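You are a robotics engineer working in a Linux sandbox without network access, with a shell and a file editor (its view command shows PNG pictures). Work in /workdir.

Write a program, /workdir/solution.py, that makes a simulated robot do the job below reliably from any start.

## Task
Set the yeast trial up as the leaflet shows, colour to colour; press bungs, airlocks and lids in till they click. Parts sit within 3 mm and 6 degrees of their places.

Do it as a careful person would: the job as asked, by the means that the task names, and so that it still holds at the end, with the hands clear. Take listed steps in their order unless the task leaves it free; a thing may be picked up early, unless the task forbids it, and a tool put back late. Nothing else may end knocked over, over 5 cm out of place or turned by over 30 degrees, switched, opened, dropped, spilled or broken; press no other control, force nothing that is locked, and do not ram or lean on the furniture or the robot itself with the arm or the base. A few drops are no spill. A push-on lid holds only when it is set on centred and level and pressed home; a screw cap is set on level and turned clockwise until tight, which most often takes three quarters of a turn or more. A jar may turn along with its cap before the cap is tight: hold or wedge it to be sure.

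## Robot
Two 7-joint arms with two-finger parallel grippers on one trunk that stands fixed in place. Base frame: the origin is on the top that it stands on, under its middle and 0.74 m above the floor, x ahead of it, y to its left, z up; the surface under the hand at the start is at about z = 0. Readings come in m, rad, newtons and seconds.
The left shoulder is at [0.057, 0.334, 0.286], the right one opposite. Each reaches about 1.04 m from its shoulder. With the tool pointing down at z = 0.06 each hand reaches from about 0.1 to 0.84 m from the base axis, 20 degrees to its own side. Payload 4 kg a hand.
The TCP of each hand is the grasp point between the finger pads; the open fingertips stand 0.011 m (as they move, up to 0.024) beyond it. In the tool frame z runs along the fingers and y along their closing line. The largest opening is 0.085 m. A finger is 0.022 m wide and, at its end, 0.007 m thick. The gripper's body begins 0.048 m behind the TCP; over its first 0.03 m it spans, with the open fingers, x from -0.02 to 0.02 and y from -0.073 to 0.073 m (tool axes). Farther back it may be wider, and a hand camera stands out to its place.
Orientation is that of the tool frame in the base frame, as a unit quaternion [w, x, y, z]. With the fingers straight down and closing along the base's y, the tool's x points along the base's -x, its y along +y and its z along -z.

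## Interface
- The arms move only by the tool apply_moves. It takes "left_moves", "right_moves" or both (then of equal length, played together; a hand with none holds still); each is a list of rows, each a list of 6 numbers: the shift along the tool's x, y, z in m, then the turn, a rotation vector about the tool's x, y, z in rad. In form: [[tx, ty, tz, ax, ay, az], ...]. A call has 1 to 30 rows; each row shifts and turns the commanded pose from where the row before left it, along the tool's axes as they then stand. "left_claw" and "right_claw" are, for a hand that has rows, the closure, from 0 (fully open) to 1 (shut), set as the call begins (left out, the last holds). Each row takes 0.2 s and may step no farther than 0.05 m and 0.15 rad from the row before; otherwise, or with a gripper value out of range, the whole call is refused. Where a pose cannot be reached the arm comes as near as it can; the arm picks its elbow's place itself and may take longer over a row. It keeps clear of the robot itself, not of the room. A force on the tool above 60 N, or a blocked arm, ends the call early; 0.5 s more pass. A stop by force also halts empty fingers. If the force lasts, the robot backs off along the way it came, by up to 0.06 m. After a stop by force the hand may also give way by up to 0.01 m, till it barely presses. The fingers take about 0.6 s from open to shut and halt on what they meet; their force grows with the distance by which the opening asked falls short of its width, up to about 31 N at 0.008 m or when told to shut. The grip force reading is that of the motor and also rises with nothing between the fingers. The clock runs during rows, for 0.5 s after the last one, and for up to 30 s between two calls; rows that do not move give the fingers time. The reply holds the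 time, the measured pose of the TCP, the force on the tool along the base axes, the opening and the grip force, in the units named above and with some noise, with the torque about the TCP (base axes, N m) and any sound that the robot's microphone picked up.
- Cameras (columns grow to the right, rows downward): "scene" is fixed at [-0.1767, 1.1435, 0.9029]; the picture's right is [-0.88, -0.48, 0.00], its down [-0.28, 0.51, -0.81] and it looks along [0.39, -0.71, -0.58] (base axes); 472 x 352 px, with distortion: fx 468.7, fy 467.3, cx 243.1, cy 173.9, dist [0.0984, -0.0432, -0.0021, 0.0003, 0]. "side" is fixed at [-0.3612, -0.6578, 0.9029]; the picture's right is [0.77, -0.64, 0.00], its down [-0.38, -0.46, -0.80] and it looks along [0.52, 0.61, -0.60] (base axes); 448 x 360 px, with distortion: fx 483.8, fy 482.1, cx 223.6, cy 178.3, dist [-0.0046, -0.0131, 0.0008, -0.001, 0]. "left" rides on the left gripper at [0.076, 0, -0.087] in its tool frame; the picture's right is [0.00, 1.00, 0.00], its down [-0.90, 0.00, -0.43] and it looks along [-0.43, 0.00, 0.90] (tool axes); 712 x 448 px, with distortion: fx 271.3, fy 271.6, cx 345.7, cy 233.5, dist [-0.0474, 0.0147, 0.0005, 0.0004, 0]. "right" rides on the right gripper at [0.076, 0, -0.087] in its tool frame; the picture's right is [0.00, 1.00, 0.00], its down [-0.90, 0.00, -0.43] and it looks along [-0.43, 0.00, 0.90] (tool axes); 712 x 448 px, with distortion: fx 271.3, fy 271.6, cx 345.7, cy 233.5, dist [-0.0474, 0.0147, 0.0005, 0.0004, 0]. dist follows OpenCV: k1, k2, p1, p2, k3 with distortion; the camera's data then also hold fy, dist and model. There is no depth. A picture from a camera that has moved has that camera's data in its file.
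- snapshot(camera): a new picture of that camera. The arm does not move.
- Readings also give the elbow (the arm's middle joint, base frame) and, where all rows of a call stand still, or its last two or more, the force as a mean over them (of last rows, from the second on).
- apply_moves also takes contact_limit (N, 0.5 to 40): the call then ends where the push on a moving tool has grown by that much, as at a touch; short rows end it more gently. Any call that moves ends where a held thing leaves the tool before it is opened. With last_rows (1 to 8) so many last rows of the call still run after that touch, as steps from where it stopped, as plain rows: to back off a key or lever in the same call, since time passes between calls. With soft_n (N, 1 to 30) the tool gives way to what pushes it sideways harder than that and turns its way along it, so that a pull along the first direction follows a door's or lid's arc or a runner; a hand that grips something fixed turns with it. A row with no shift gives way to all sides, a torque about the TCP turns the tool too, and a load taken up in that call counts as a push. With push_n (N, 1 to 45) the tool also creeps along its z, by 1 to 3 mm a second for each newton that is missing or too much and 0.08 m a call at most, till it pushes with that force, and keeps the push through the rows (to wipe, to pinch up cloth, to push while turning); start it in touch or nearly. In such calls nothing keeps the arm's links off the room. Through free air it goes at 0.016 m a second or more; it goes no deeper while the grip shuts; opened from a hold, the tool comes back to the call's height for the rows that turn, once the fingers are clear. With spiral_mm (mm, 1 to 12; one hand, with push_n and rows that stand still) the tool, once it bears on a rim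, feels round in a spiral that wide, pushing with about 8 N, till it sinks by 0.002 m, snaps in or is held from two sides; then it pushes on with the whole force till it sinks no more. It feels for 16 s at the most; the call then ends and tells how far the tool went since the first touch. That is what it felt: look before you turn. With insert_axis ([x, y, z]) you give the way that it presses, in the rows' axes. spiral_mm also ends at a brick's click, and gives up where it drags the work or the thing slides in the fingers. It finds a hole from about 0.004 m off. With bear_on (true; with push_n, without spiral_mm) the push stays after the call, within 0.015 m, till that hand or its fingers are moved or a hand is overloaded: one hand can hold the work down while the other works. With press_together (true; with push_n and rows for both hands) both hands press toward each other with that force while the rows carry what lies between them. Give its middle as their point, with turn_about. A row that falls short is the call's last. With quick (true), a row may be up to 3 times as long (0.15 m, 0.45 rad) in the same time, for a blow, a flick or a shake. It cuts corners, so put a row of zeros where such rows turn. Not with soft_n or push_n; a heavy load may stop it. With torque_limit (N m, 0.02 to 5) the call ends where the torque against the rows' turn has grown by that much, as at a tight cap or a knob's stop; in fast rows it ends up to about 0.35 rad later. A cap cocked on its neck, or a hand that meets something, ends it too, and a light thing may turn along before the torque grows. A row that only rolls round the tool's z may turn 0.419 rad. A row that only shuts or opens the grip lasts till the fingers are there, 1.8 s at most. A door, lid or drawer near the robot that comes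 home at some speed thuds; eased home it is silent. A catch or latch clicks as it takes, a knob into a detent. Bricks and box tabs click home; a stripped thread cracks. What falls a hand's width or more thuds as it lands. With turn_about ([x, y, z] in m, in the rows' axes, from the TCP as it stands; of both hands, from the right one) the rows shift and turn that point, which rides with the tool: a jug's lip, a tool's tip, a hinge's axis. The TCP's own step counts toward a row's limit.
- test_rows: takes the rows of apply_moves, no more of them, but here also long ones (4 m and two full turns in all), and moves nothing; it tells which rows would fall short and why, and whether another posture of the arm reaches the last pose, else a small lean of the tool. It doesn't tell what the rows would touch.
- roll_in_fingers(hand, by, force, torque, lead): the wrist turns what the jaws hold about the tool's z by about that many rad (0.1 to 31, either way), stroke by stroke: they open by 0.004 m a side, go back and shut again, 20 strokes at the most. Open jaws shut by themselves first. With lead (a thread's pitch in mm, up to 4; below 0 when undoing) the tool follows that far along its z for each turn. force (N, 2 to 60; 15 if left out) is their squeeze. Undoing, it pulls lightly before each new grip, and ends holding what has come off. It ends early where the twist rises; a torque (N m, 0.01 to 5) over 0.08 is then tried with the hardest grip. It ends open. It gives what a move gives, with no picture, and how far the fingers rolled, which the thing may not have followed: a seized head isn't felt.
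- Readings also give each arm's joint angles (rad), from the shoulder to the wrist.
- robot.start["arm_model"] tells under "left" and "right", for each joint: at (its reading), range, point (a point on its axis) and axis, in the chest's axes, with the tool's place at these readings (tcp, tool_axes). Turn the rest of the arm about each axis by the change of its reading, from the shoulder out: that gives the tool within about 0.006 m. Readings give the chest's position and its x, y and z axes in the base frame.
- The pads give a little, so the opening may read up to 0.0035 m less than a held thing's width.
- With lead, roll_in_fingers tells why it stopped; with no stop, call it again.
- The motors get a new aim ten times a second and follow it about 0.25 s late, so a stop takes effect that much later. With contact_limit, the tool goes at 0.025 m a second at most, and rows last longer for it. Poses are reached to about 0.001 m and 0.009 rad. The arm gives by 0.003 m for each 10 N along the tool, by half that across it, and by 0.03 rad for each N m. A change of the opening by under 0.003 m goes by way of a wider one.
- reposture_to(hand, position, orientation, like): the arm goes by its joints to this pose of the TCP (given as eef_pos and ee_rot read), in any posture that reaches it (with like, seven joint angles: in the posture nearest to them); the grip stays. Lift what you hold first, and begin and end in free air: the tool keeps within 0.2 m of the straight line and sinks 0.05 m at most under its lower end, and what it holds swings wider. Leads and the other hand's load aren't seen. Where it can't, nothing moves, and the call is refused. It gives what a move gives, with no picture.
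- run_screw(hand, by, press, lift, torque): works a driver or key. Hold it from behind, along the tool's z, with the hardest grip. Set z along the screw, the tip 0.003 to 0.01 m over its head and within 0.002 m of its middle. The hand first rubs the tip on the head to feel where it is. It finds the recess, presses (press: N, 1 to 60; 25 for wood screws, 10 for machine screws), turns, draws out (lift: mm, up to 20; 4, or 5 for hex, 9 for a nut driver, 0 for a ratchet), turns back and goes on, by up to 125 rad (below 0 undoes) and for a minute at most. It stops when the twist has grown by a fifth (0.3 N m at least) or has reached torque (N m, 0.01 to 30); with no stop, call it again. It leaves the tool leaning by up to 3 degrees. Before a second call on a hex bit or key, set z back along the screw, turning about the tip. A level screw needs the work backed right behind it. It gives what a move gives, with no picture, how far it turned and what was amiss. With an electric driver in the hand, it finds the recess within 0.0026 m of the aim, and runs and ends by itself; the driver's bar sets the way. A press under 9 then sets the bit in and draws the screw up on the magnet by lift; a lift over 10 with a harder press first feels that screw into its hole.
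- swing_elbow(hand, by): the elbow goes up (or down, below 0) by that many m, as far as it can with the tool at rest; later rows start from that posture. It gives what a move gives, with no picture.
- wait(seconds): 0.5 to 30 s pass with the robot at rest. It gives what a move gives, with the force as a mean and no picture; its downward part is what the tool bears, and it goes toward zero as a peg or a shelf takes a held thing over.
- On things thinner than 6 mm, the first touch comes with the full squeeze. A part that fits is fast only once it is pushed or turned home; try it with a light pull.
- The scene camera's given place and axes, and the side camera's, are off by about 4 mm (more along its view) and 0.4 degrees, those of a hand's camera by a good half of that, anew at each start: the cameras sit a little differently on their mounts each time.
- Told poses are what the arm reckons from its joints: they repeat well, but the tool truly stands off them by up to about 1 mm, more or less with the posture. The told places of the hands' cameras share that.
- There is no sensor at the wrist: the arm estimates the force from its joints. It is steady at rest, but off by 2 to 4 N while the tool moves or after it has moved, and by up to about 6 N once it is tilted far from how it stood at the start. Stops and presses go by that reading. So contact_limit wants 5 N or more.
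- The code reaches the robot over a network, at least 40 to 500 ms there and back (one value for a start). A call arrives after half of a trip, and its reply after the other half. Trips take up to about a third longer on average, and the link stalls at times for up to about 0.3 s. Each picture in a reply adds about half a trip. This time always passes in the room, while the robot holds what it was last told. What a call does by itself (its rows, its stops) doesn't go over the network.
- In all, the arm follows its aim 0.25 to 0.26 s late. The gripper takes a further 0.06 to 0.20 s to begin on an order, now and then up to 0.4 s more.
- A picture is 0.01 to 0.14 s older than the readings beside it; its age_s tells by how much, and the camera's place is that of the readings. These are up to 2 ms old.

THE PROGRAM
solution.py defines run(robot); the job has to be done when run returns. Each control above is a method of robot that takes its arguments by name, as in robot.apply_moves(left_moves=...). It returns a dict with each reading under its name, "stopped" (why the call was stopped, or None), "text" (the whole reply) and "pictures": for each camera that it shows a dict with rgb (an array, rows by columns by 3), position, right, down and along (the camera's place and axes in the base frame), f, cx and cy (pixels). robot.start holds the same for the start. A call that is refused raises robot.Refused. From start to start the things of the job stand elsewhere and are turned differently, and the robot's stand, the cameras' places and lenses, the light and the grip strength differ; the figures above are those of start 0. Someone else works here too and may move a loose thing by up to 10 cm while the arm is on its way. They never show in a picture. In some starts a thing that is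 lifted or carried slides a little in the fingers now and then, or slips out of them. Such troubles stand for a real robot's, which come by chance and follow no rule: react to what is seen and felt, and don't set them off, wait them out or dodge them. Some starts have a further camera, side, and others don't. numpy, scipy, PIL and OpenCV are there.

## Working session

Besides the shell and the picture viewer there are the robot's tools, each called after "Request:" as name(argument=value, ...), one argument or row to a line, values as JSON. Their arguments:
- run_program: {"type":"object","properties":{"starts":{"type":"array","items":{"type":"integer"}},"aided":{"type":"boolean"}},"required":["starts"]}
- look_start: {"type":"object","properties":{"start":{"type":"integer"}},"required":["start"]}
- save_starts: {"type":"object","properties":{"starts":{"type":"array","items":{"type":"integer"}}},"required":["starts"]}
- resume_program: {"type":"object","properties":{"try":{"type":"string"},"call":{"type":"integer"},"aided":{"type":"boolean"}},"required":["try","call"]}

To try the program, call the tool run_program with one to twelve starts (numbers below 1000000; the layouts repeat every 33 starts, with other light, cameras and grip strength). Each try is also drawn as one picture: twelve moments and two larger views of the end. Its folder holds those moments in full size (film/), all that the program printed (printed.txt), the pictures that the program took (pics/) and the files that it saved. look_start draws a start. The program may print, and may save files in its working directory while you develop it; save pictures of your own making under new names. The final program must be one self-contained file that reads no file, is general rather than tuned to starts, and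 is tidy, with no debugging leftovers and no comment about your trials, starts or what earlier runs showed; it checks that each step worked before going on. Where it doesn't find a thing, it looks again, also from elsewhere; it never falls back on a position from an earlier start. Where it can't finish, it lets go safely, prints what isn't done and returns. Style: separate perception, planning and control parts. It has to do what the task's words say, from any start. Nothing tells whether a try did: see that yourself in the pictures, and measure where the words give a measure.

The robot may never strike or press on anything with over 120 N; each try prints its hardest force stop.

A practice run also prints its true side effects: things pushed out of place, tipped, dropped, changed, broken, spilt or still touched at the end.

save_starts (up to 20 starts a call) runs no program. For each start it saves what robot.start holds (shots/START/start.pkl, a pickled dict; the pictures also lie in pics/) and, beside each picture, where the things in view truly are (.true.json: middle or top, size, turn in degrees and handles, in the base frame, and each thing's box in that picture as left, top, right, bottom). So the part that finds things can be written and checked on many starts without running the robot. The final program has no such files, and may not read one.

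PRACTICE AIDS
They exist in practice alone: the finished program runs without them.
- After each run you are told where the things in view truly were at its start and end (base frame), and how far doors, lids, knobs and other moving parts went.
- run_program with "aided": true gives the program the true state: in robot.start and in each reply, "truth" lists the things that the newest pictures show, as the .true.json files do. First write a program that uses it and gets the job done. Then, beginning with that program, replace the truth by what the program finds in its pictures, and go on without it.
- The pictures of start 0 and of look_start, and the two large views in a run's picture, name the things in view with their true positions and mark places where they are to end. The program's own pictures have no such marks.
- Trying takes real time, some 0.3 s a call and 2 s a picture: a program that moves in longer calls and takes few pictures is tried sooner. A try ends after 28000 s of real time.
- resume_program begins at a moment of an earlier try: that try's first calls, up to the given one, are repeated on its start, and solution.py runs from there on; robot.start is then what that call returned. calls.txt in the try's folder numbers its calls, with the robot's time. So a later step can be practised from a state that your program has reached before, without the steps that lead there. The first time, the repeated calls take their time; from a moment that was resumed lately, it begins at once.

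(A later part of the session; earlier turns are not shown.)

```bash
cd /workdir; cat src/b1_pictures.py src/b2_finding.py
```

```text
# =============================================================================
# Perception
# =============================================================================

PALE, ANY = 3, -1    # after the three colours: the channel for clear plastic, and for none
OPPONENTS = np.array([[0.33, 0.33, 0.33], [1.2, 0, -1.2], [0.9, -1.8, 0.9]], np.float32).T


def ramp(value, low, high):
    return np.clip((value - low) / (high - low), 0, 1)


def chroma(rgb):
    """Log ratios red over green and green over blue, which shade hardly changes."""
    logs = np.log(rgb.astype(np.float32) + 6)
    return logs[..., :2] - logs[..., 1:]


def gripper_solids(tool, opening):
    """What the gripper hides from its own camera."""
    side, tip = opening / 2, fingertip_reach(opening)
    solids = [Solid.box(tool, (-0.03, -0.075, -0.1), (0.022, 0.075, -0.037))]
    for mirror in (tool, tool @ frame(np.zeros(3), Z, -X)):
        solids += [Solid.box(mirror, (-0.012, side + 0.001, tip - 0.04), (0.012, side + 0.014, tip)),
                   Solid.box(mirror, (-0.02, side + 0.002, -0.06), (0.02, side + 0.038, tip - 0.036))]
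    return solids


class View:
    """A hand camera's picture, rid of distortion, and what each of its pixels looks like."""

    def __init__(self, picture, camera, occluders=()):
        self.focal = np.array([picture["f"], picture.get("fy", picture["f"])])
        self.centre = np.array([picture["cx"], picture["cy"]])
        matrix = np.vstack([np.column_stack([np.diag(self.focal), self.centre]), Z])
        self.size = np.array(picture["rgb"].shape[1::-1])
        maps = cv2.initUndistortRectifyMap(matrix, np.array(picture.get("dist", np.zeros(5))), None,
                                           matrix, self.size.tolist(), cv2.CV_32FC1)
        rgb = cv2.remap(picture["rgb"], *maps, cv2.INTER_CUBIC, borderMode=cv2.BORDER_REPLICATE)
        self.rgb = cv2.GaussianBlur(rgb, (0, 0), 0.6)
        self.camera = camera
        self.occluders = list(occluders)
        self.looks = None

    @property
    def eye(self):
        return self.camera[:3, 3]

    def project(self, points):
        """Pixel positions, and whether they lie in the picture."""
        local = (points - self.eye) @ self.camera[:3, :3]
        pixels = local[..., :2] / np.maximum(local[..., 2:], 1e-3) * self.focal + self.centre
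        return pixels, (local[..., 2] > 0.02) & np.all((pixels > 1) & (pixels < self.size - 2), axis=-1)

    def sees(self, points, solids=()):
        seen = self.project(points)[1]
        for solid in (*self.occluders, *solids):
            seen &= ~solid.hides(self.eye, points)
        return seen

    def paint(self, mask, points, value):
        """Fill the convex outline of the points."""
        points = points[(points - self.eye) @ self.camera[:3, 2] > 0.015]
        if len(points) > 2:
            pixels = np.round(self.project(points)[0]).astype(np.int32)
            cv2.fillConvexPoly(mask, cv2.convexHull(pixels), value)

    def area(self, shown, hidden):
        """Mask of the pixels that show one of the first solids and none of the others."""
        mask = np.zeros(self.rgb.shape[:2], np.uint8)
        for solid in shown:
            self.paint(mask, solid.hull(), 1)
        for solid in (*self.occluders, *hidden):
            self.paint(mask, solid.hull(), 0)
        return cv2.erode(mask, np.ones((3, 3), np.uint8))

    def classify(self, wood):
        """Rate each pixel as red, yellow, blue and pale, given the chroma of bare wood."""
        red_green, green_blue = np.moveaxis(chroma(self.rgb) - wood, -1, 0)
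        warmth = red_green + green_blue
        red = ramp(red_green - 0.5 * green_blue, 0.22, 0.5)
        yellow = ramp(green_blue - 0.5 * red_green, 0.14, 0.36)
        blue = ramp(-warmth, 0.66, 0.95) * (1 - red)
        pale = ramp(-warmth, 0.1, 0.28) * (1 - np.maximum(red, blue))
        self.looks = (255 * np.dstack([red, yellow, blue, pale])).astype(np.uint8)

    def slopes(self):
        """How the colour changes to the right and downward, as a share of the brightness."""
        rgb = self.rgb.astype(np.float32)
        level = cv2.blur(rgb.mean(axis=2), (9, 9))[..., None] + 20
        return [cv2.Sobel(rgb @ OPPONENTS, cv2.CV_32F, *way, scale=0.25) / level for way in ((1, 0), (0, 1))]

    def outline_strength(self, outline, pose):
        """How plainly (0 to 1) edges run along the outline of a body at this pose."""
        points, outward, _ = outline(pose, self)
        if len(points) < 10:
            return 0.0
        pixels = self.project(points)[0]
        x, y = unit(self.project(points + 0.001 * outward)[0] - pixels).T[..., None]
        right, down = (cv2.remap(slope, pixels[None].astype(np.float32), None, cv2.INTER_LINEAR)[0]
                       for slope in self.slopes)
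        strength = np.maximum(norm(x * right + y * down) - 1.5 * norm(y * right - x * down), 0)
        return np.mean(strength / (strength + 0.04))

    def edges_near(self, points, outward, channels, reach):
        """Edges that cross the lines through the points: offsets in pixels, their weights,
        and the size of a pixel.  An edge counts more if its channel fades outward."""
        pixel = (points - self.eye) @ self.camera[:3, 2] / self.focal[0]
        steps = np.arange(-reach - 2, reach + 3)
        spots = self.project(points[:, None] + (pixel[:, None] * outward)[:, None] * steps[:, None])[0]
        spots = spots.astype(np.float32)
        rgb = cv2.remap(self.rgb, spots, None, cv2.INTER_LINEAR, borderMode=cv2.BORDER_REPLICATE)
        rgb = rgb.astype(np.float32)
        contrast = norm((rgb[:, 2:] - rgb[:, :-2]) @ OPPONENTS) / (rgb.mean(axis=(1, 2))[:, None] + 20)
        before, here, after = contrast[:, :-2], contrast[:, 1:-1], contrast[:, 2:]
        peak = (here > before) & (here >= after)
        offsets = steps[2:-2] + peak * 0.5 * (after - before) / np.maximum(2 * here - before - after, 1e-6)
        fades = np.full(here.shape, 0.3)
        if self.looks is not None:
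            looks = cv2.remap(self.looks, spots, None, cv2.INTER_LINEAR, borderMode=cv2.BORDER_REPLICATE)
            looks = looks[np.arange(len(points)), :, channels] / 255
            fades = np.where(channels[:, None] == ANY, fades, ramp(looks[:, :-4] - looks[:, 4:], -0.05, 0.6))
        return offsets, peak * ramp(here, 0.04, 0.22) * (0.1 + 0.9 * fades), pixel


def align(pose, outline, views, about, spread, reaches=(8, 3), expected=None):
    """Move a pose till its outline lies on the edges in the views.

    outline(pose, view) gives the visible points, their outward directions and channels.
    spread is how far the expected pose is trusted: a 6 x 6 covariance of its shift and its
    turn about a point of the body.  Gives the pose and the share of its outline that is found.
    """
    expected = pose if expected is None else expected
    prior = np.linalg.inv(spread)
    support = 0.0
    for reach in reaches:
        pivot = transform(pose, about[None])[0]
        found = []
        for view in views:
            points, outward, channels = outline(pose, view)
            if len(points) > 3:
                offsets, weights, pixel = view.edges_near(points, outward, channels, reach)
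                rates = np.hstack([outward, np.cross(points - pivot, outward)]) / pixel[:, None]
                found.append((offsets, weights, rates))
        if not found:
            return pose, 0.0
        offsets, weights, rates = (np.concatenate(column) for column in zip(*found))
        back = np.append(transform(expected, about[None])[0] - pivot,
                         rotation_vector(expected[:3, :3] @ pose[:3, :3].T))
        change = np.zeros(6)
        for blur in np.geomspace(0.6 * reach, 0.2 * reach, 8):
            near = weights * np.exp(-0.5 * ((offsets - (rates @ change)[:, None]) / blur) ** 2)
            total = near.sum(axis=1)
            trust = total / (total + 0.25)
            targets = dot(near, offsets) / (total + 1e-9)
            weighted = rates.T * trust / (0.5 + blur) ** 2
            change = np.linalg.solve(weighted @ rates + prior, weighted @ targets + prior @ back)
        pose = shifted(turned(pose, change[3:], pivot), change[:3])
        support = trust.mean() / 0.8
    return pose, support


def covariance(shift, turn, axes=np.eye(3)):
    """Spread of a pose from the standard deviations along, and about, these axes."""
    out = np.zeros((6, 6))
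    out[:3, :3] = axes * np.square(shift) @ axes.T
    out[3:, 3:] = axes * np.square(turn) @ axes.T
    return out


def pad_outline(tool, view):
    """The sharp edges of the two pads of the open gripper, as an outline of the tool."""
    front, rear, tip, root = 0.011, -0.0108, 0.011, -0.0263
    face, seam, back = 0.0426, 0.0442, 0.0493
    segments = np.array([[(front, face, tip), (rear, face, tip)],
                         [(rear, face, tip), (rear, face, root)],
                         [(front, seam, tip), (front, seam, root)],
                         [(front, back, tip), (front, back, root)],
                         [(front, seam, root), (front, back, root)],
                         [(rear, face, root), (rear, face + 0.003, root)]])
    a, b = transform(tool, np.vstack([segments, segments * [1, -1, 1]])).transpose(1, 0, 2)
    points = a + np.linspace(0.2, 0.85, 10)[:, None, None] * (b - a)
    outward = unit(np.cross(b - a, points - view.eye))
    return points.reshape(-1, 3), outward.reshape(-1, 3), np.full(points.size // 3, ANY)


def find_mount(pictures):
    """Where a hand's camera really sits on the tool, from pictures of its open fingers."""
    views = [View(picture, CAMERA_MOUNT) for picture in pictures]
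    eye = CAMERA_MOUNT[:3, 3]
    spread = covariance([0.003] * 3, [0.002] * 3)
    guesses = np.array(list(itertools.product((-0.003, 0, 0.003), repeat=3)))
    fits = [align(frame(guess), pad_outline, views[:3], eye, spread, (6, 3), np.eye(4)) for guess in guesses]
    tool = max(fits, key=lambda fit: fit[1])[0]
    tool, support = align(tool, pad_outline, views, eye, spread, (3, 2), np.eye(4))
    return invert(tool) @ CAMERA_MOUNT, support


def part_outline(kind, colour, solids=()):
    """The outline function of a part: its silhouette, creases and changes of surface."""
    shape = SHAPES[kind]
    heights, radii, normals = shape.heights, shape.radii, shape.normals
    tint = COLOURS.index(colour) if colour else PALE
    own_channels = np.array([{"tint": tint, "label": tint, "hole": ANY}.get(surface, PALE)
                             for surface in shape.surfaces])
    counts = np.maximum(12, (2 * np.pi * radii / 0.0025).astype(int))
    ring = np.repeat(np.arange(1, len(radii) - 1), counts[1:-1])
    ring_angles = np.concatenate([np.arange(count) * 2 * np.pi / count for count in counts[1:-1]])
    bend = normals[ring - 1, 0] * normals[ring, 1] - normals[ring - 1, 1] * normals[ring, 0]
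    counts = np.ceil(np.diff(heights) / 0.0025).astype(int)
    face = np.repeat(np.arange(len(counts)), counts)
    share = np.concatenate([(np.arange(count) + 0.5) / max(count, 1) for count in counts])

    def outline(pose, view):
        local = frame(pose[:3, 3], pose[:3, 2], view.eye - pose[:3, 3] + 1e-6)
        eye = transform(invert(local), view.eye[None])[0]
        channels = own_channels
        if kind == "bell" and abs(pose[2, 2]) > 0.7:    # its wall then takes on the colour of the wood
            channels = np.where(normals[:, 0] > 0.5, ANY, PALE)

        # Rings, where a face toward the camera meets one away from it, or an unlike one.
        radial = heading(ring_angles)
        on_rings = radii[ring, None] * radial + heights[ring, None] * Z
        below, above = (normals[k, :1] * radial + normals[k, 1:] * Z for k in (ring - 1, ring))
        sight = unit(eye - on_rings)
        lower, upper = dot(below, sight), dot(above, sight)
        rim = (lower * upper < 0) & (bend > 0.05)
        both = np.minimum(lower, upper) > 0.1
        seam = both & (channels[ring - 1] != channels[ring])
        crease = both & ~seam & (bend > 0.6)
        upper_counts = np.where(rim, upper > 0, channels[ring] == tint)
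        side = np.where(rim[:, None], below + above,
                        np.cross(np.cross(Z, radial), above) * np.where(upper_counts, 1, -1)[:, None])
        across = unit(np.cross(np.cross(Z, radial), sight))
        across *= np.sign(dot(across, side))[:, None]
        kinds = np.where(crease, ANY, np.where(upper_counts, channels[ring], channels[ring - 1]))
        keep = rim | seam | crease
        found = [(on_rings[keep], across[keep], kinds[keep])]

        # Lines along the faces, where the line of sight grazes them.
        height = heights[face] + share * np.diff(heights)[face]
        radius = radii[face] + share * np.diff(radii)[face]
        cosine = (radius - normals[face, 1] / normals[face, 0] * (eye[2] - height)) / max(eye[0], 1e-6)
        keep = np.abs(cosine) < 0.98
        for sign in (-1, 1):
            radial = heading(sign * np.arccos(cosine[keep]))
            found.append((radius[keep, None] * radial + height[keep, None] * Z,
                          normals[face[keep], :1] * radial + normals[face[keep], 1:] * Z,
                          channels[face[keep]]))
        points, outward, kinds = (np.concatenate(column) for column in zip(*found))

        rays = points + np.arange(0.003, shape.length, 0.005)[:, None, None] * unit(eye - points)
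        inside = norm(rays[..., :2]) < np.interp(rays[..., 2], heights, radii) - 0.0007
        points = transform(local, points)
        keep = ~inside.any(axis=0) & view.sees(points, solids)
        return points[keep], outward[keep] @ local[:3, :3].T, kinds[keep]
    return outline


def holes_outline(solids=()):
    """The outline function of the holder: the rims of its three holes."""
    radial = np.tile(heading(np.arange(48) * np.pi / 24), (3, 1))
    rims = (Bench.HOLE_RADIUS * radial + Bench.HOLDER_TOP * Z
            + np.repeat([-1, 0, 1], 48)[:, None] * Bench.HOLE_PITCH * Y)

    def outline(pose, view):
        points, outward = transform(pose, rims), radial @ pose[:3, :3].T
        sight = unit(points - view.eye)
        outward = unit(np.cross(np.cross(Z, outward), sight))
        keep = view.sees(points, solids)
        return points[keep], outward[keep], np.full(keep.sum(), ANY)
    return outline


class Evidence:
    """What a set of views shows at points in space, leaving out what is explained already."""

    def __init__(self, views, shown, hidden):
        self.views = list(views)
        self.masks = [view.area(shown, hidden) for view in self.views]

    def explain(self, solids):
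        for view, mask in zip(self.views, self.masks):
            for solid in solids:
                view.paint(mask, solid.hull(), 0)

    def samples(self, points):
        """For each view that has any of the points: it, their looks (0 to 1) and weights."""
        for view, mask in zip(self.views, self.masks):
< truncated lines 291-295 >
...ooks[row, column] / np.float32(255),
                       inside * mask[row, column] * 0.3 ** 2 / dot(offset, offset))

    def mean_looks(self, points):
        total, weight = np.zeros(points.shape[:-1] + (4,)), np.full(points.shape[:-1], 0.02)
        for _, looks, weights in self.samples(points):
            total += looks * weights[..., None]
            weight += weights
        return total / weight[..., None]

    def visible(self, kind, pose):
        """The largest share of a part that any of the views would show."""
        points = transform(pose, surface_samples(kind)[0])
        return max((np.mean(weights > 0) for _, _, weights in self.samples(points)), default=0.0)

    def match(self, kind, poses):
        """How well a part fits at these poses (0 to 1), for each of the three colours."""
        points, normals, areas, surfaces = surface_samples(kind)
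        points, normals = transform(poses, points), normals @ np.swapaxes(poses[:, :3, :3], 1, 2)
        coloured = np.isin(surfaces, ("tint", "label"))
        # Pale plastic takes on the colour of the wood unless it faces up.
        areas = areas * np.where(coloured, 1, 0.4 + 1.2 * np.maximum(normals[..., 2], 0))
        total, weight = np.zeros(points.shape[:2] + (4,)), np.zeros(points.shape[:2])
        for view, looks, weights in self.samples(points):
            weights = weights * areas * np.maximum(dot(normals, unit(view.eye - points)), 0)
            total += looks * weights[..., None]
            weight += weights
        own, pale = total[..., :PALE], total[..., PALE:]
        fit = np.select([surfaces[:, None] == surface for surface in ("tint", "label", "juice")],
                        [own, 2 * own, np.maximum(pale, weight[..., None] * [0, 0.6, 0])], pale + 0.45 * own)
        factors = [fit[:, group].sum(axis=1) / (weight[:, group].sum(axis=1)[:, None] + 0.03 * areas[:, group].sum(axis=1)[:, None])
                   for group in (coloured, ~coloured) if group.any()]
        return np.prod(np.minimum(factors, 1.1), axis=0) ** (1 / len(factors))


@functools.cache
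def surface_samples(kind):
    """Points spread over a part, with their normals, shares of its area and surfaces."""
    shape = SHAPES[kind]
    spacing = np.sqrt(shape.radius * (shape.length + shape.radius) / 11)
    rows = []
    for k, surface in enumerate(shape.surfaces):
        rise, spread = np.diff(shape.heights)[k], np.diff(shape.radii)[k]
        area = np.hypot(rise, spread) * np.pi * (2 * shape.radii[k] + spread)
        count = int(np.ceil(area / spacing ** 2 * (1.7 if surface in ("tint", "label") else 1)))
        for i in range(count * (surface != "hole")):
            share, radial = (i + 0.5) / count, heading(np.array(len(rows) * 2.399963))
            radius = shape.radii[k] + share * spread
            rows.append((radius * radial + (shape.heights[k] + share * rise) * Z,
                         shape.normals[k, 0] * radial + shape.normals[k, 1] * Z,
                         area / count * radius / (shape.radii[k] + spread / 2), surface))
    points, normals, areas, surfaces = (np.array(column) for column in zip(*rows))
    return points, normals, areas / areas.sum(), surfaces


def grid(low, high, step):
    x, y = np.meshgrid(np.arange(low[0], high[0], step), np.arange(low[1], high[1], step), indexing="ij")
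    return np.stack([x, y, np.zeros_like(x)], axis=-1)


def wood_chroma(views):
    """The chroma of the table top, which takes up most of what lies ahead of the robot."""
    points = grid((0.14, -0.45), (0.46, 0.45), 0.008).reshape(-1, 3)
    samples = []
    for view in views:
        column, row = np.round(view.project(points[view.sees(points)])[0]).astype(int).T
        samples.append(chroma(view.rgb[row, column]))
    return np.median(np.concatenate(samples), axis=0)


def find_bench(views):
    """Look for three pale hole floors in a row with wood around them."""
    step = 0.004
    points = grid((0.1, -0.6), (0.7, 0.6), step)
    evidence = Evidence(views, [Solid.box(np.eye(4), (0, -0.8, -0.01), (0.8, 0.8, 0))], [])
    pale = evidence.mean_looks(points + Bench.HOLE_FLOOR * Z)[..., PALE].astype(np.float32)
    distance = norm(grid((-0.05, -0.05), (0.052, 0.052), step)[:25, :25] + [0.002, 0.002, 0])
    disc, ring = distance < 0.024, (distance > 0.036) & (distance < 0.05)
    holes = cv2.filter2D(pale, -1, (disc / disc.sum() - 1.5 * ring / ring.sum()).astype(np.float32))
    candidates = []
    for yaw in np.radians(np.arange(-30, 31, 3)):
        dx, dy = heading(yaw + np.pi / 2)[:2] * Bench.HOLE_PITCH / step
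        row = [cv2.warpAffine(holes, np.array([[1, 0, k * dy], [0, 1, k * dx]]), holes.shape[::-1])
               for k in (-1, 0, 1)]
        score = np.mean(row, axis=0) + np.min(row, axis=0)
        best = np.unravel_index(score.argmax(), score.shape)
        candidates.append((score[best], frame(points[best], Z, heading(yaw))))
    score, pose = max(candidates, key=lambda candidate: candidate[0])
    near = [view for view in views if norm(view.eye - pose[:3, 3]) < 0.52]
    pose, support = align(pose, holes_outline(), near, 0.05 * Z,
                          covariance([0.01, 0.01, 1e-5], [1e-5, 1e-5, 0.05]), (6, 3, 2))
    return Bench(pose) if score > 0.2 and support > 0.25 else None


def resting_poses(kind, bench, points, yaws=None):
    """Poses of a part with its middle over these points: upright, or lying along the yaws."""
    shape = SHAPES[kind]
    if yaws is None:
        return frame(points * [1, 1, 0] + bench.height(points)[:, None] * Z)
    axes = heading(yaws)
    bearing = points + axes * shape.length * {"airlock": 0.08, "bottle": -0.1}.get(kind, 0)
    radius, slope = (0.012, 0.1) if kind == "bung" else (shape.radius, 0)
    middles = points * [1, 1, 0] + (bench.height(bearing) + radius)[:, None] * Z
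    axes = unit(axes + slope * Z)
    return frame(middles - axes * shape.length / 2, axes, Z)


def flipped(kind, pose):
    """The part in the same place, end for end."""
    return frame(transform(pose, SHAPES[kind].length * Z[None])[0], -pose[:3, 2])


DEBUG=0
class Fitter:
    """Fits loose parts to what a set of views shows."""

    def __init__(self, views, bench, known):
        self.views, self.bench = list(views), bench
        self.solids = [solid for part in known for solid in part.solids()]
        self.evidence = Evidence(views, [bench.table], [bench.holder, *bench.stand, *self.solids])

    def add(self, part):
        self.solids += part.solids()
        self.evidence.explain(part.solids())

    def match(self, kind, colour, pose):
        """How well the part fits there; a place that suits another colour better counts as none."""
        scores = self.evidence.match(kind, pose[None])[0]
        own = scores[COLOURS.index(colour)] if colour else scores.min()
        return own if colour is None or own >= scores.max() else -1.0

    def confirms(self, part):
        """Whether the part shows in the views, within a few millimetres of where it is known."""
        if self.match(part.kind, part.colour, part.pose) > 0.55:
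            return True
        pose, support = self.settle(part.kind, part.colour, part.pose)
        return support > 0.33 and norm(Part(part.kind, part.colour, pose).middle - part.middle) < 0.008

    def _rest(self, kind, pose):
        """The pose at rest on level ground that is nearest to this one."""
        middle, axis = transform(pose, SHAPES[kind].length / 2 * Z[None]), pose[:3, 2]
        if abs(axis[2]) < 0.7:
            return resting_poses(kind, self.bench, middle, np.arctan2(axis[1:2], axis[:1]))[0]
        upright = resting_poses(kind, self.bench, middle)[0]
        return upright if axis[2] > 0 else flipped(kind, upright)

    def _leaning(self, kind, pose):
        """Poses of a lid that has slipped off the board's edge, if it is near that edge."""
        middle = transform(pose, SHAPES[kind].length / 2 * Z[None])[0] * [1, 1, 0]
        board = self.bench.board
        if kind != "lid" or abs(pose[2, 2]) < 0.5 or abs(board.distance(middle)) > 0.02:
            return []
        out = unit([board.distance(middle + 0.001 * way) - board.distance(middle) for way in (X, Y, 0 * Z)])
        axes = [np.sign(pose[2, 2]) * (np.cos(tilt) * Z + np.sin(tilt) * out) for tilt in (0.35, 0.6)]
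        return [frame(middle + 0.015 * Z - axis * SHAPES[kind].length / 2, axis) for axis in axes]

    def settle(self, kind, colour, pose, reaches=(6, 3)):
        """Gives the best pose near this one, and how much of its outline is found."""
        middle = SHAPES[kind].length / 2 * Z
        point = transform(pose, middle[None])
        fixed = [self.bench.holder, *self.bench.stand, *self.bench.sockets, self.bench.board, *self.solids]
        fixed = [solid for solid in fixed if solid.distance(point[0]) < 0.15]
        views = sorted(self.views, key=lambda view: norm(view.eye - point[0]) + 0.3 * ~view.sees(point, fixed)[0])
        outline = part_outline(kind, colour, fixed)

        def fit(start, rise, lean, reaches):
            spread = covariance([0.01, 0.01, rise], [lean, lean, 0.3])
            return align(start, outline, views[:4], middle, spread, reaches)
        fits = [fit(start, 0.003, 0.1, reaches) for start in (pose, *self._leaning(kind, pose))]
        loose, loose_support = max(fits, key=lambda result: result[1])
        level, support = fit(self._rest(kind, loose), 0.0001, 0.002, (4, 2))
        if self._may_lean(kind, loose):
            loose, loose_support = fit(loose, 0.002, 0.1, (3, 2))
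            if 0.85 * loose_support > support and self._may_lean(kind, loose):
                return loose, loose_support
        return max((level, support), fit(self._rest(kind, pose), 0.0001, 0.002, reaches), key=lambda result: result[1])

    def _may_lean(self, kind, pose):
        """Whether the part, at this pose, keeps above the ground and has something to lean on."""
        shape, bench = SHAPES[kind], self.bench
        rings = shape.radii[1:-1, None, None] * heading(np.arange(12) * np.pi / 6) + shape.heights[1:-1, None, None] * Z
        points = transform(pose, rings.reshape(-1, 3))
        ground = bench.height(points)
        propped = np.ptp(ground) > 0 or clearance(points, 0, [bench.holder, *bench.sockets, *bench.stand, *self.solids]) < 0.004
        return propped and np.min(points[:, 2] - ground * (np.ptp(ground) == 0)) > -0.002


class Search(Fitter):
    """Finds loose parts on the table."""

    LEAST_MATCH = 0.45
    RING = heading(np.arange(8) * np.pi / 4)

    def __init__(self, views, bench, known, around=None, radius=1.0):
        super().__init__(views, bench, known)
        low, high = np.array(bench.TABLE)
        self.points = transform(bench.pose, grid(low, high, 0.007).reshape(-1, 3))
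        if around is not None:
            self.points = self.points[norm((self.points - around)[:, :2]) < radius]
        self.random = np.random.default_rng(0)

    def _guesses(self, kind):
        """Rows of x, y and yaw, which is NaN for upright, wherever there is more than wood."""
        shape, rows = SHAPES[kind], []
        channels = {"lid": slice(PALE), "bung": slice(PALE), "bell": slice(PALE, None)}.get(kind, slice(None))
        for lying in (False, True):
            height = shape.radius if lying else shape.length * 0.85
            points = self.points + (self.bench.height(self.points) + height)[:, None] * Z
            filled = self.evidence.mean_looks(points)[:, channels].sum(axis=1)
            spots = points[filled > 0.45, :2][::3 if kind == "bottle" else 1]
            yaws = np.arange(12) * np.pi / 6 if lying else [np.nan]
            rows += [np.column_stack([spots, np.full(len(spots), yaw)]) for yaw in yaws]
        return np.vstack(rows)

    def _poses(self, kind, rows):
        points = np.column_stack([rows[:, :2], np.zeros(len(rows))])
        return np.where(np.isnan(rows[:, 2:, None]), resting_poses(kind, self.bench, points),
                        resting_poses(kind, self.bench, points, np.nan_to_num(rows[:, 2])))

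    def _match(self, kind, rows):
        scores = np.empty((len(rows), 3))
        for k in range(0, len(rows), 400):
            poses = self._poses(kind, rows[k:k + 400])
            middles = transform(poses, SHAPES[kind].length / 2 * Z[None])
            taken = clearance(middles, 0, [self.bench.holder, *self.solids]) < 0.004
            scores[k:k + 400] = np.where(taken[:, None], -1, self.evidence.match(kind, poses))
            if kind == "bell":    # a sheen on the wood is pale, too, but all around
                around = self.evidence.mean_looks(middles + 0.03 * self.RING)[..., PALE]
                scores[k:k + 400] -= 0.7 * np.median(around, axis=1, keepdims=True)
        return scores

    def _climb(self, kind, row, channel):
        for scale in (1.5, 1, 0.5):
            rows = row + self.random.normal(size=(30, 3)) * [0.004, 0.004, 0.2] * scale
            rows[0] = row
            row = rows[self._match(kind, rows)[:, channel].argmax()]
        return self._poses(kind, row[None])[0]

    def find(self, kind, colours, least_support):
        """The parts of this kind that are to be seen, one at the most for each colour given."""
        rows, colours, found = self._guesses(kind), list(colours), []
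        scores, upright = self._match(kind, rows), np.isnan(rows[:, 2])
        for _ in range(len(colours) + 6):
            channels = [COLOURS.index(colour) if colour else 0 for colour in colours]
            if not colours or not len(rows) or scores[:, channels].max() < 0.7 * self.LEAST_MATCH:
                break
            best, choice = np.unravel_index(scores[:, channels].argmax(), (len(rows), len(channels)))
            colour, channel = colours[choice], channels[choice]
            near = norm(rows[:, :2] - rows[best, :2]) < 0.02
            starts = [self._climb(kind, rows[group][scores[group, channel].argmax()], channel)
                      for group in (near & upright, near & ~upright) if group.any()]
            if kind == "bung":
                starts += [flipped(kind, start) for start in starts]
            fits = [self.settle(kind, colour, start) for start in starts]
            fits = [(pose, support, self.match(kind, colour, pose)) for pose, support in fits]
            pose, support, score = max(fits, key=lambda fit: fit[1] + 0.4 * fit[2])
            if DEBUG: print(kind,colour,pose[:3,3].round(3),pose[:3,2].round(1),[(round(f[1],2),round(f[2],2)) for f in fits],scores[best].round(2))
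            if score < self.LEAST_MATCH or support < least_support:
                scores[near, channel] = -1
                continue
            found.append(Part(kind, colours.pop(choice), pose, views=self.views))
            found[-1].score, found[-1].support = score, support
            self.add(found[-1])
            near = norm(rows[:, :2] - rows[best, :2]) < SHAPES[kind].length + 0.05
            scores[near] = np.minimum(scores[near], self._match(kind, rows[near]))
        return found
```

```bash
cd /workdir; cat src/b3_eyes.py src/c1_kinematics.py
```

```text
def read_holder(views, bench, solids):
    """The colours of the labels on the holder's front, from the left."""
    patch = np.array([(-0.0465, y, z) for y in np.linspace(-0.03, 0.03, 13) for z in np.linspace(0.02, 0.042, 6)])
    seen = np.zeros((3, 3))
    for index, view in itertools.product(range(3), views):
        points = transform(bench.pose, patch + (1 - index) * Bench.HOLE_PITCH * Y)
        facing = -unit(view.eye - points[0]) @ bench.pose[:3, 0]
        column, row = np.round(view.project(points[view.sees(points, solids)])[0]).astype(int).T
        seen[index] += max(facing - 0.15, 0) * view.looks[row, column, :PALE].sum(axis=0) / (255 * len(patch))
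    # Labels that are hidden leave the order that the leaflet shows, which is that of COLOURS.
    order = max(itertools.permutations(range(3)), key=lambda order: (seen + 0.02 * np.eye(3))[range(3), order].sum())
    return tuple(COLOURS[k] for k in order)


class Eyes:
    """Takes pictures with the hand cameras and keeps the scene up to date with them."""

    # What is plain to see comes first and is then left out.  A bell may look like a bit of anything.
    SEARCH_ORDER = [*itertools.product((0.46, 0.34), ("bottle", "airlock", "lid", "bung")), (0.42, "bell")]

    def __init__(self, body, arms, scene):
        self.body, self.arms, self.scene = body, arms, scene
        self.mounts, self.wood = {}, {}

    def shot(self, hand):
        """A picture, the tool pose that goes with it, and what of the robot is in its way."""
        picture, other = self.body.picture(hand), other_hand(hand)
        tool = frame(picture["position"], picture["along"], picture["right"]) @ invert(CAMERA_MOUNT)
        tool[:3, 3] = self.body.pose(hand)[:3, 3]
        occluders = (gripper_solids(tool, self.body.opening(hand)) + CAMERA_POST
                     + [arm.column() for arm in self.arms.values()]
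                     + self.arms[other].solids(self.body.joints(other))
                     + self.arms[hand].solids(self.body.joints(hand))[:1])
        return picture, tool, occluders

    def calibrate(self, hand, shots):
        """Find the camera's true place and its colour cast from shots with open fingers."""
        mount, support = find_mount([picture for picture, _, _ in shots])
        self.mounts[hand] = mount if support > 0.3 else CAMERA_MOUNT
        self.wood[hand] = wood_chroma([View(picture, tool @ mount, occluders) for picture, tool, occluders in shots])

    def view(self, hand, shot=None):
        picture, tool, occluders = shot or self.shot(hand)
        view = View(picture, tool @ self.mounts[hand], occluders)
        view.tool = tool
        view.classify(self.wood[hand])
        return view

    def discover(self, views, around=None, radius=1.0):
        """Search the views for the parts that are missing, and add those that are found."""
        search = Search(views, self.scene.bench, self.scene.parts, around, radius)
        for least_support, kind in self.SEARCH_ORDER:
            if self.scene.missing(kind):
                self.scene.parts += search.find(kind, self.scene.missing(kind), least_support)

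    def vanished(self, view, but=()):
        """The loose parts that this view should show and doesn't."""
        gone = []
        for part in self.scene.loose():
            if part in but or norm(part.middle - view.eye) > 0.4:
                continue
            others = [other for other in self.scene.parts if other is not part]
            fitter = Fitter([view], self.scene.bench, [other for other in others if norm(other.middle - view.eye) < 0.5])
            if fitter.evidence.visible(part.kind, part.pose) > 0.6 and not fitter.confirms(part):
                gone.append(part)
        return gone

    def refit(self, part, view):
        """Fit a loose part anew with a closer view.  Tells whether it is still about there."""
        others = [other for other in self.scene.parts if other is not part and norm(other.middle - part.middle) < 0.25]
        pose, support = Fitter([view], self.scene.bench, others).settle(part.kind, part.colour, part.pose, (14, 6, 3))
        if support < 0.3:
            return False
        shift = norm(Part(part.kind, part.colour, pose).middle - part.middle)
        part.views = [view] + (part.views[:13] if shift < 0.005 else [])
        fitter = Fitter(part.views, self.scene.bench, others)
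        part.pose, support = fitter.settle(part.kind, part.colour, pose, (4, 3))
        return support > 0.3 and fitter.match(part.kind, part.colour, part.pose) > 0.3

    def in_hand(self, part, view, expected):
        """The pose on the tool of the part between the fingers, or None if it isn't seen.
        The pads centre it and leave it free to slide along them and to swing."""
        outline, tool = part_outline(part.kind, part.colour), view.tool
        expected = tool @ expected
        ends = np.outer([0, part.shape.length], Z)
        pivot = np.clip((tool[:3, 3] - expected[:3, 3]) @ expected[:3, 2], 0, part.shape.length) * Z
        spread = covariance([0.004, 0.0004, 0.003], [0.01, 0.12, 0.01], tool[:3, :3])

        def fit(start, freedom, reaches):
            """Gives a rating, in which a large slide counts as unlikely, and the pose."""
            pose = align(start, outline, [view], pivot, spread * freedom ** 2, reaches)[0]
            slide = norm(transform(pose, ends) - transform(expected, ends)).mean()
            return view.outline_strength(outline, pose) - 0.13 * np.tanh(slide / 0.01), pose
        fits = [fit(expected, 0.1, (3, 2)), fit(expected, 0.3, (6, 3, 2)), fit(expected, 1, (8, 4, 2))]
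        if max(rating for rating, _ in fits) < 0.68:
            swung = [turned(expected, swing * tool[:3, 1], tool[:3, 3]) for swing in (-0.22, 0, 0.22)]
            slides = [along * expected[:3, 2] + across * tool[:3, 0]
                      for along in (-0.012, -0.005, 0, 0.005) for across in (-0.005, 0, 0.005)]
            fits += [fit(shifted(start, slide), 0.3, (8, 4, 2)) for start in swung for slide in slides]
        self.support, pose = max(fits, key=lambda result: result[0])
        return invert(tool) @ pose if self.support > 0.3 else None

    def refit_stack(self, part, views, hiding=()):
        """Measure the topmost part of a stack.  Gives the share of its outline that is found."""
        hiding = [*hiding, self.scene.bench.holder, *(solid for other in self.scene.parts
                                                      if other.placed and other is not part and other.kind != "bell"
                                                      and (part.kind, other.placed) != ("bell", part.placed)
                                                      for solid in other.solids())]
        top = part.shape.length * Z
        expected = frame(part.top * [1, 1, 0] + (Bench.HOLE_FLOOR + part.shape.seat) * Z)
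        spread = covariance([0.003, 0.003, 0.001], [0.015, 0.015, 0.015])
        outline = part_outline(part.kind, part.colour, hiding)
        pose, support = align(part.pose, outline, views, top, spread, (8, 4, 2), expected)
        if support > 0.25:
            part.pose = pose
        return support

    def refit_holder(self, views, hiding):
        """The holder's pose as these views have it, which is how their hand has to go."""
        bench = self.scene.bench
        hiding = [*hiding, *(solid for part in self.scene.parts if part.placed for solid in part.solids())]
        pose, support = align(bench.pose, holes_outline(hiding), views, Bench.HOLDER_TOP * Z,
                              covariance([0.002, 0.002, 0.001], [1e-5, 1e-5, 0.005]), (6, 3, 2))
        self.support = support
        return pose if support > 0.25 else bench.pose


# =============================================================================
# Planning
# =============================================================================


def finger_spheres(opening):
    """Spheres (x, y, z, radius) in the tool frame that stand for the fingers and their links."""
    side, tip = opening / 2, fingertip_reach(opening)
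    rows = [(x, side + y, tip, 0) for x in (-0.011, -0.004, 0.004, 0.011) for y in (0, 0.007)]
    rows += [(x, side + y, tip - back, 0) for x in (-0.011, 0.011) for y in (0, 0.012) for back in (0.007, 0.02)]
    rows += [(x, side + 0.007, tip - back, 0.007) for x in (-0.005, 0.005) for back in (0.012, 0.024, 0.036)]
    joint = np.array([0, side + 0.018, tip - 0.053, 0.013])
    knuckle = np.array([0, *(np.interp(opening, (0, 0.048, 0.085), values) for values in
                             ((0.048, 0.054, 0.055), (-0.064, -0.076, -0.087))), 0.014])
    rows += [*np.linspace(joint, knuckle, 3), *((x, side + 0.002, tip - 0.052, 0.01) for x in (-0.01, 0.01))]
    return np.vstack([rows, np.array(rows) * [1, -1, 1, 1]])


HAND_SPHERES = np.array([
    (0, -0.022, -0.08, 0.022), (0, 0, -0.08, 0.022), (0, 0.022, -0.08, 0.022),                  # palm
    (0, 0, -0.115, 0.042), (0, 0, -0.15, 0.046), (0, 0, -0.19, 0.05), (0, 0, -0.23, 0.05),      # wrist
    (0.082, 0, -0.1, 0.026), (0.05, 0, -0.118, 0.022), (-0.037, 0, -0.1, 0.026),                # camera
    (0.05, -0.022, -0.175, 0.036), (0.05, 0.022, -0.175, 0.036)])


class Arm:
    """Kinematics of one arm.  The methods work on whole batches of postures."""

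    LINK_RADIUS = 0.06

    def __init__(self, start, hand):
        model = start["arm_model"][hand]
        chest = np.array(start["chest axes"], float)
        origin = np.array(start["chest position"])
        self.zero = np.array(model["at"])
        self.low, self.high = np.array(model["range"]).T
        self.points = np.array(model["point"]) @ chest + origin
        self.axes = unit(np.array(model["axis"]) @ chest)
        tool_axes = np.array(model["tool_axes"]) @ chest
        self.tool = frame(np.array(model["tcp"]) @ chest + origin, tool_axes[2], tool_axes[0])
        self.skews = np.array([np.cross(np.eye(3), axis) for axis in self.axes])
        self.foot = self.points[0] * [1, 1, 0]
        self.rest = np.array([0, 0.35, 0, 1.5, 0, 1.3, 0])

    def forward(self, q):
        """Tool poses, and a point on each joint's axis with that axis."""
        change = np.atleast_2d(q) - self.zero
        sin, cos = np.sin(change)[..., None, None], np.cos(change)[..., None, None]
        turns = np.eye(3) + sin * self.skews + (1 - cos) * (self.skews @ self.skews)
        pose = np.tile(np.eye(4), (len(change), 1, 1))
        points, axes = np.empty((2, len(change), 7, 3))
        for i in range(7):
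            points[:, i] = pose[:, :3, :3] @ self.points[i] + pose[:, :3, 3]
            axes[:, i] = pose[:, :3, :3] @ self.axes[i]
            pose[:, :3, :3] = pose[:, :3, :3] @ turns[:, i]
            pose[:, :3, 3] = points[:, i] - pose[:, :3, :3] @ self.points[i]
        return pose @ self.tool, points, axes

    def solve(self, q, goals, rounds=6, any_roll=False):
        """Postures near q for these poses, by least joint motion, and which were reached."""
        q = np.array(np.broadcast_to(q, (len(goals), 7)))
        for i in range(rounds + 1):
            pose, points, axes = self.forward(q)
            if any_roll:
                turn = np.cross(pose[:, :3, 2], goals[:, :3, 2])
                turn = unit(turn) * angle_between(pose[:, :3, 2], goals[:, :3, 2])[:, None]
            else:
                turn = rotation_vector(goals[:, :3, :3] @ np.swapaxes(pose[:, :3, :3], 1, 2))
            error = np.hstack([goals[:, :3, 3] - pose[:, :3, 3], turn])
            if i == rounds or np.all(np.abs(error) < 2e-4):
                break
            rates = np.concatenate([np.cross(axes, pose[:, None, :3, 3] - points), axes], axis=2)
            square = np.swapaxes(rates, 1, 2) @ rates + 0.02 ** 2 * np.eye(6)
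            step = (rates @ np.linalg.solve(square, error[..., None]))[..., 0]
            q += step * np.minimum(1, 0.4 / (np.abs(step).max(axis=1, keepdims=True) + 1e-9))
            q[:, :6] = np.clip(q[:, :6], self.low[:6], self.high[:6])
        if any_roll:
            roll = np.arctan2(dot(np.cross(pose[:, :3, 0], goals[:, :3, 0]), axes[:, 6]),
                              dot(pose[:, :3, 0], goals[:, :3, 0]))
            q[:, 6] = (q[:, 6] + roll + np.pi) % (2 * np.pi) - np.pi
        return q, (norm(error) < 0.002) & (self.room(q) > 0.04)

    def posture(self, goals):
        """The elbow-up postures for these poses, and which were reached."""
        return self.solve(self.rest, goals, rounds=20, any_roll=True)

    def follow(self, q, poses):
        """The postures that one arm passes as it tracks the poses, or None where it can't."""
        postures = []
        for pose in poses:
            q, reached = self.solve(q, pose[None])
            if not reached[0]:
                return None
            postures.append(q[0])
        return np.array(postures)

    def alike(self, a, b):
        """Whether two postures for one pose have the elbow and the wrist about the same."""
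        elbows = self.forward([a, b])[1][:, 3]
        return norm(elbows[0] - elbows[1]) < 0.07 and np.abs(a - b)[3:].max() < 0.45

    def room(self, q):
        """How far the nearest joint is from its limit; a stretched elbow counts as one."""
        return np.minimum(np.minimum(q - self.low, self.high - q).min(axis=-1), q[..., 3] - 0.25)

    def link_centres(self, points):
        """Centres of spheres along the upper arm, the forearm and the wrist."""
        spans = ((1, 3, (0.45, 0.63, 0.82)), (3, 5, (0, 0.2, 0.4, 0.6, 0.8)), (5, 6, (0, 0.35)))
        return np.stack([points[:, a] + share * (points[:, b] - points[:, a])
                         for a, b, shares in spans for share in shares], axis=1)

    def column(self):
        return Solid.rod(self.foot, self.foot + 0.34 * Z, 0.052)

    def solids(self, q):
        """The arm with its hand, as an obstacle."""
        (pose,), (points,), _ = self.forward(q)
        tcp, along = pose[:3, 3], pose[:3, 2]
        links = [Solid.rod(points[a] - 0.05 * unit(points[b] - points[a]),
                           points[b] + 0.05 * unit(points[b] - points[a]), self.LINK_RADIUS)
                 for a, b in ((1, 3), (3, 5))]
        return links + [Solid.rod(points[5], tcp - 0.1 * along, self.LINK_RADIUS),
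                        Solid.box(pose, (-0.06, -0.078, -0.21), (0.105, 0.078, -0.045)),
                        Solid.box(pose, (-0.02, -0.075, -0.05), (0.02, 0.075, 0.026))]
```

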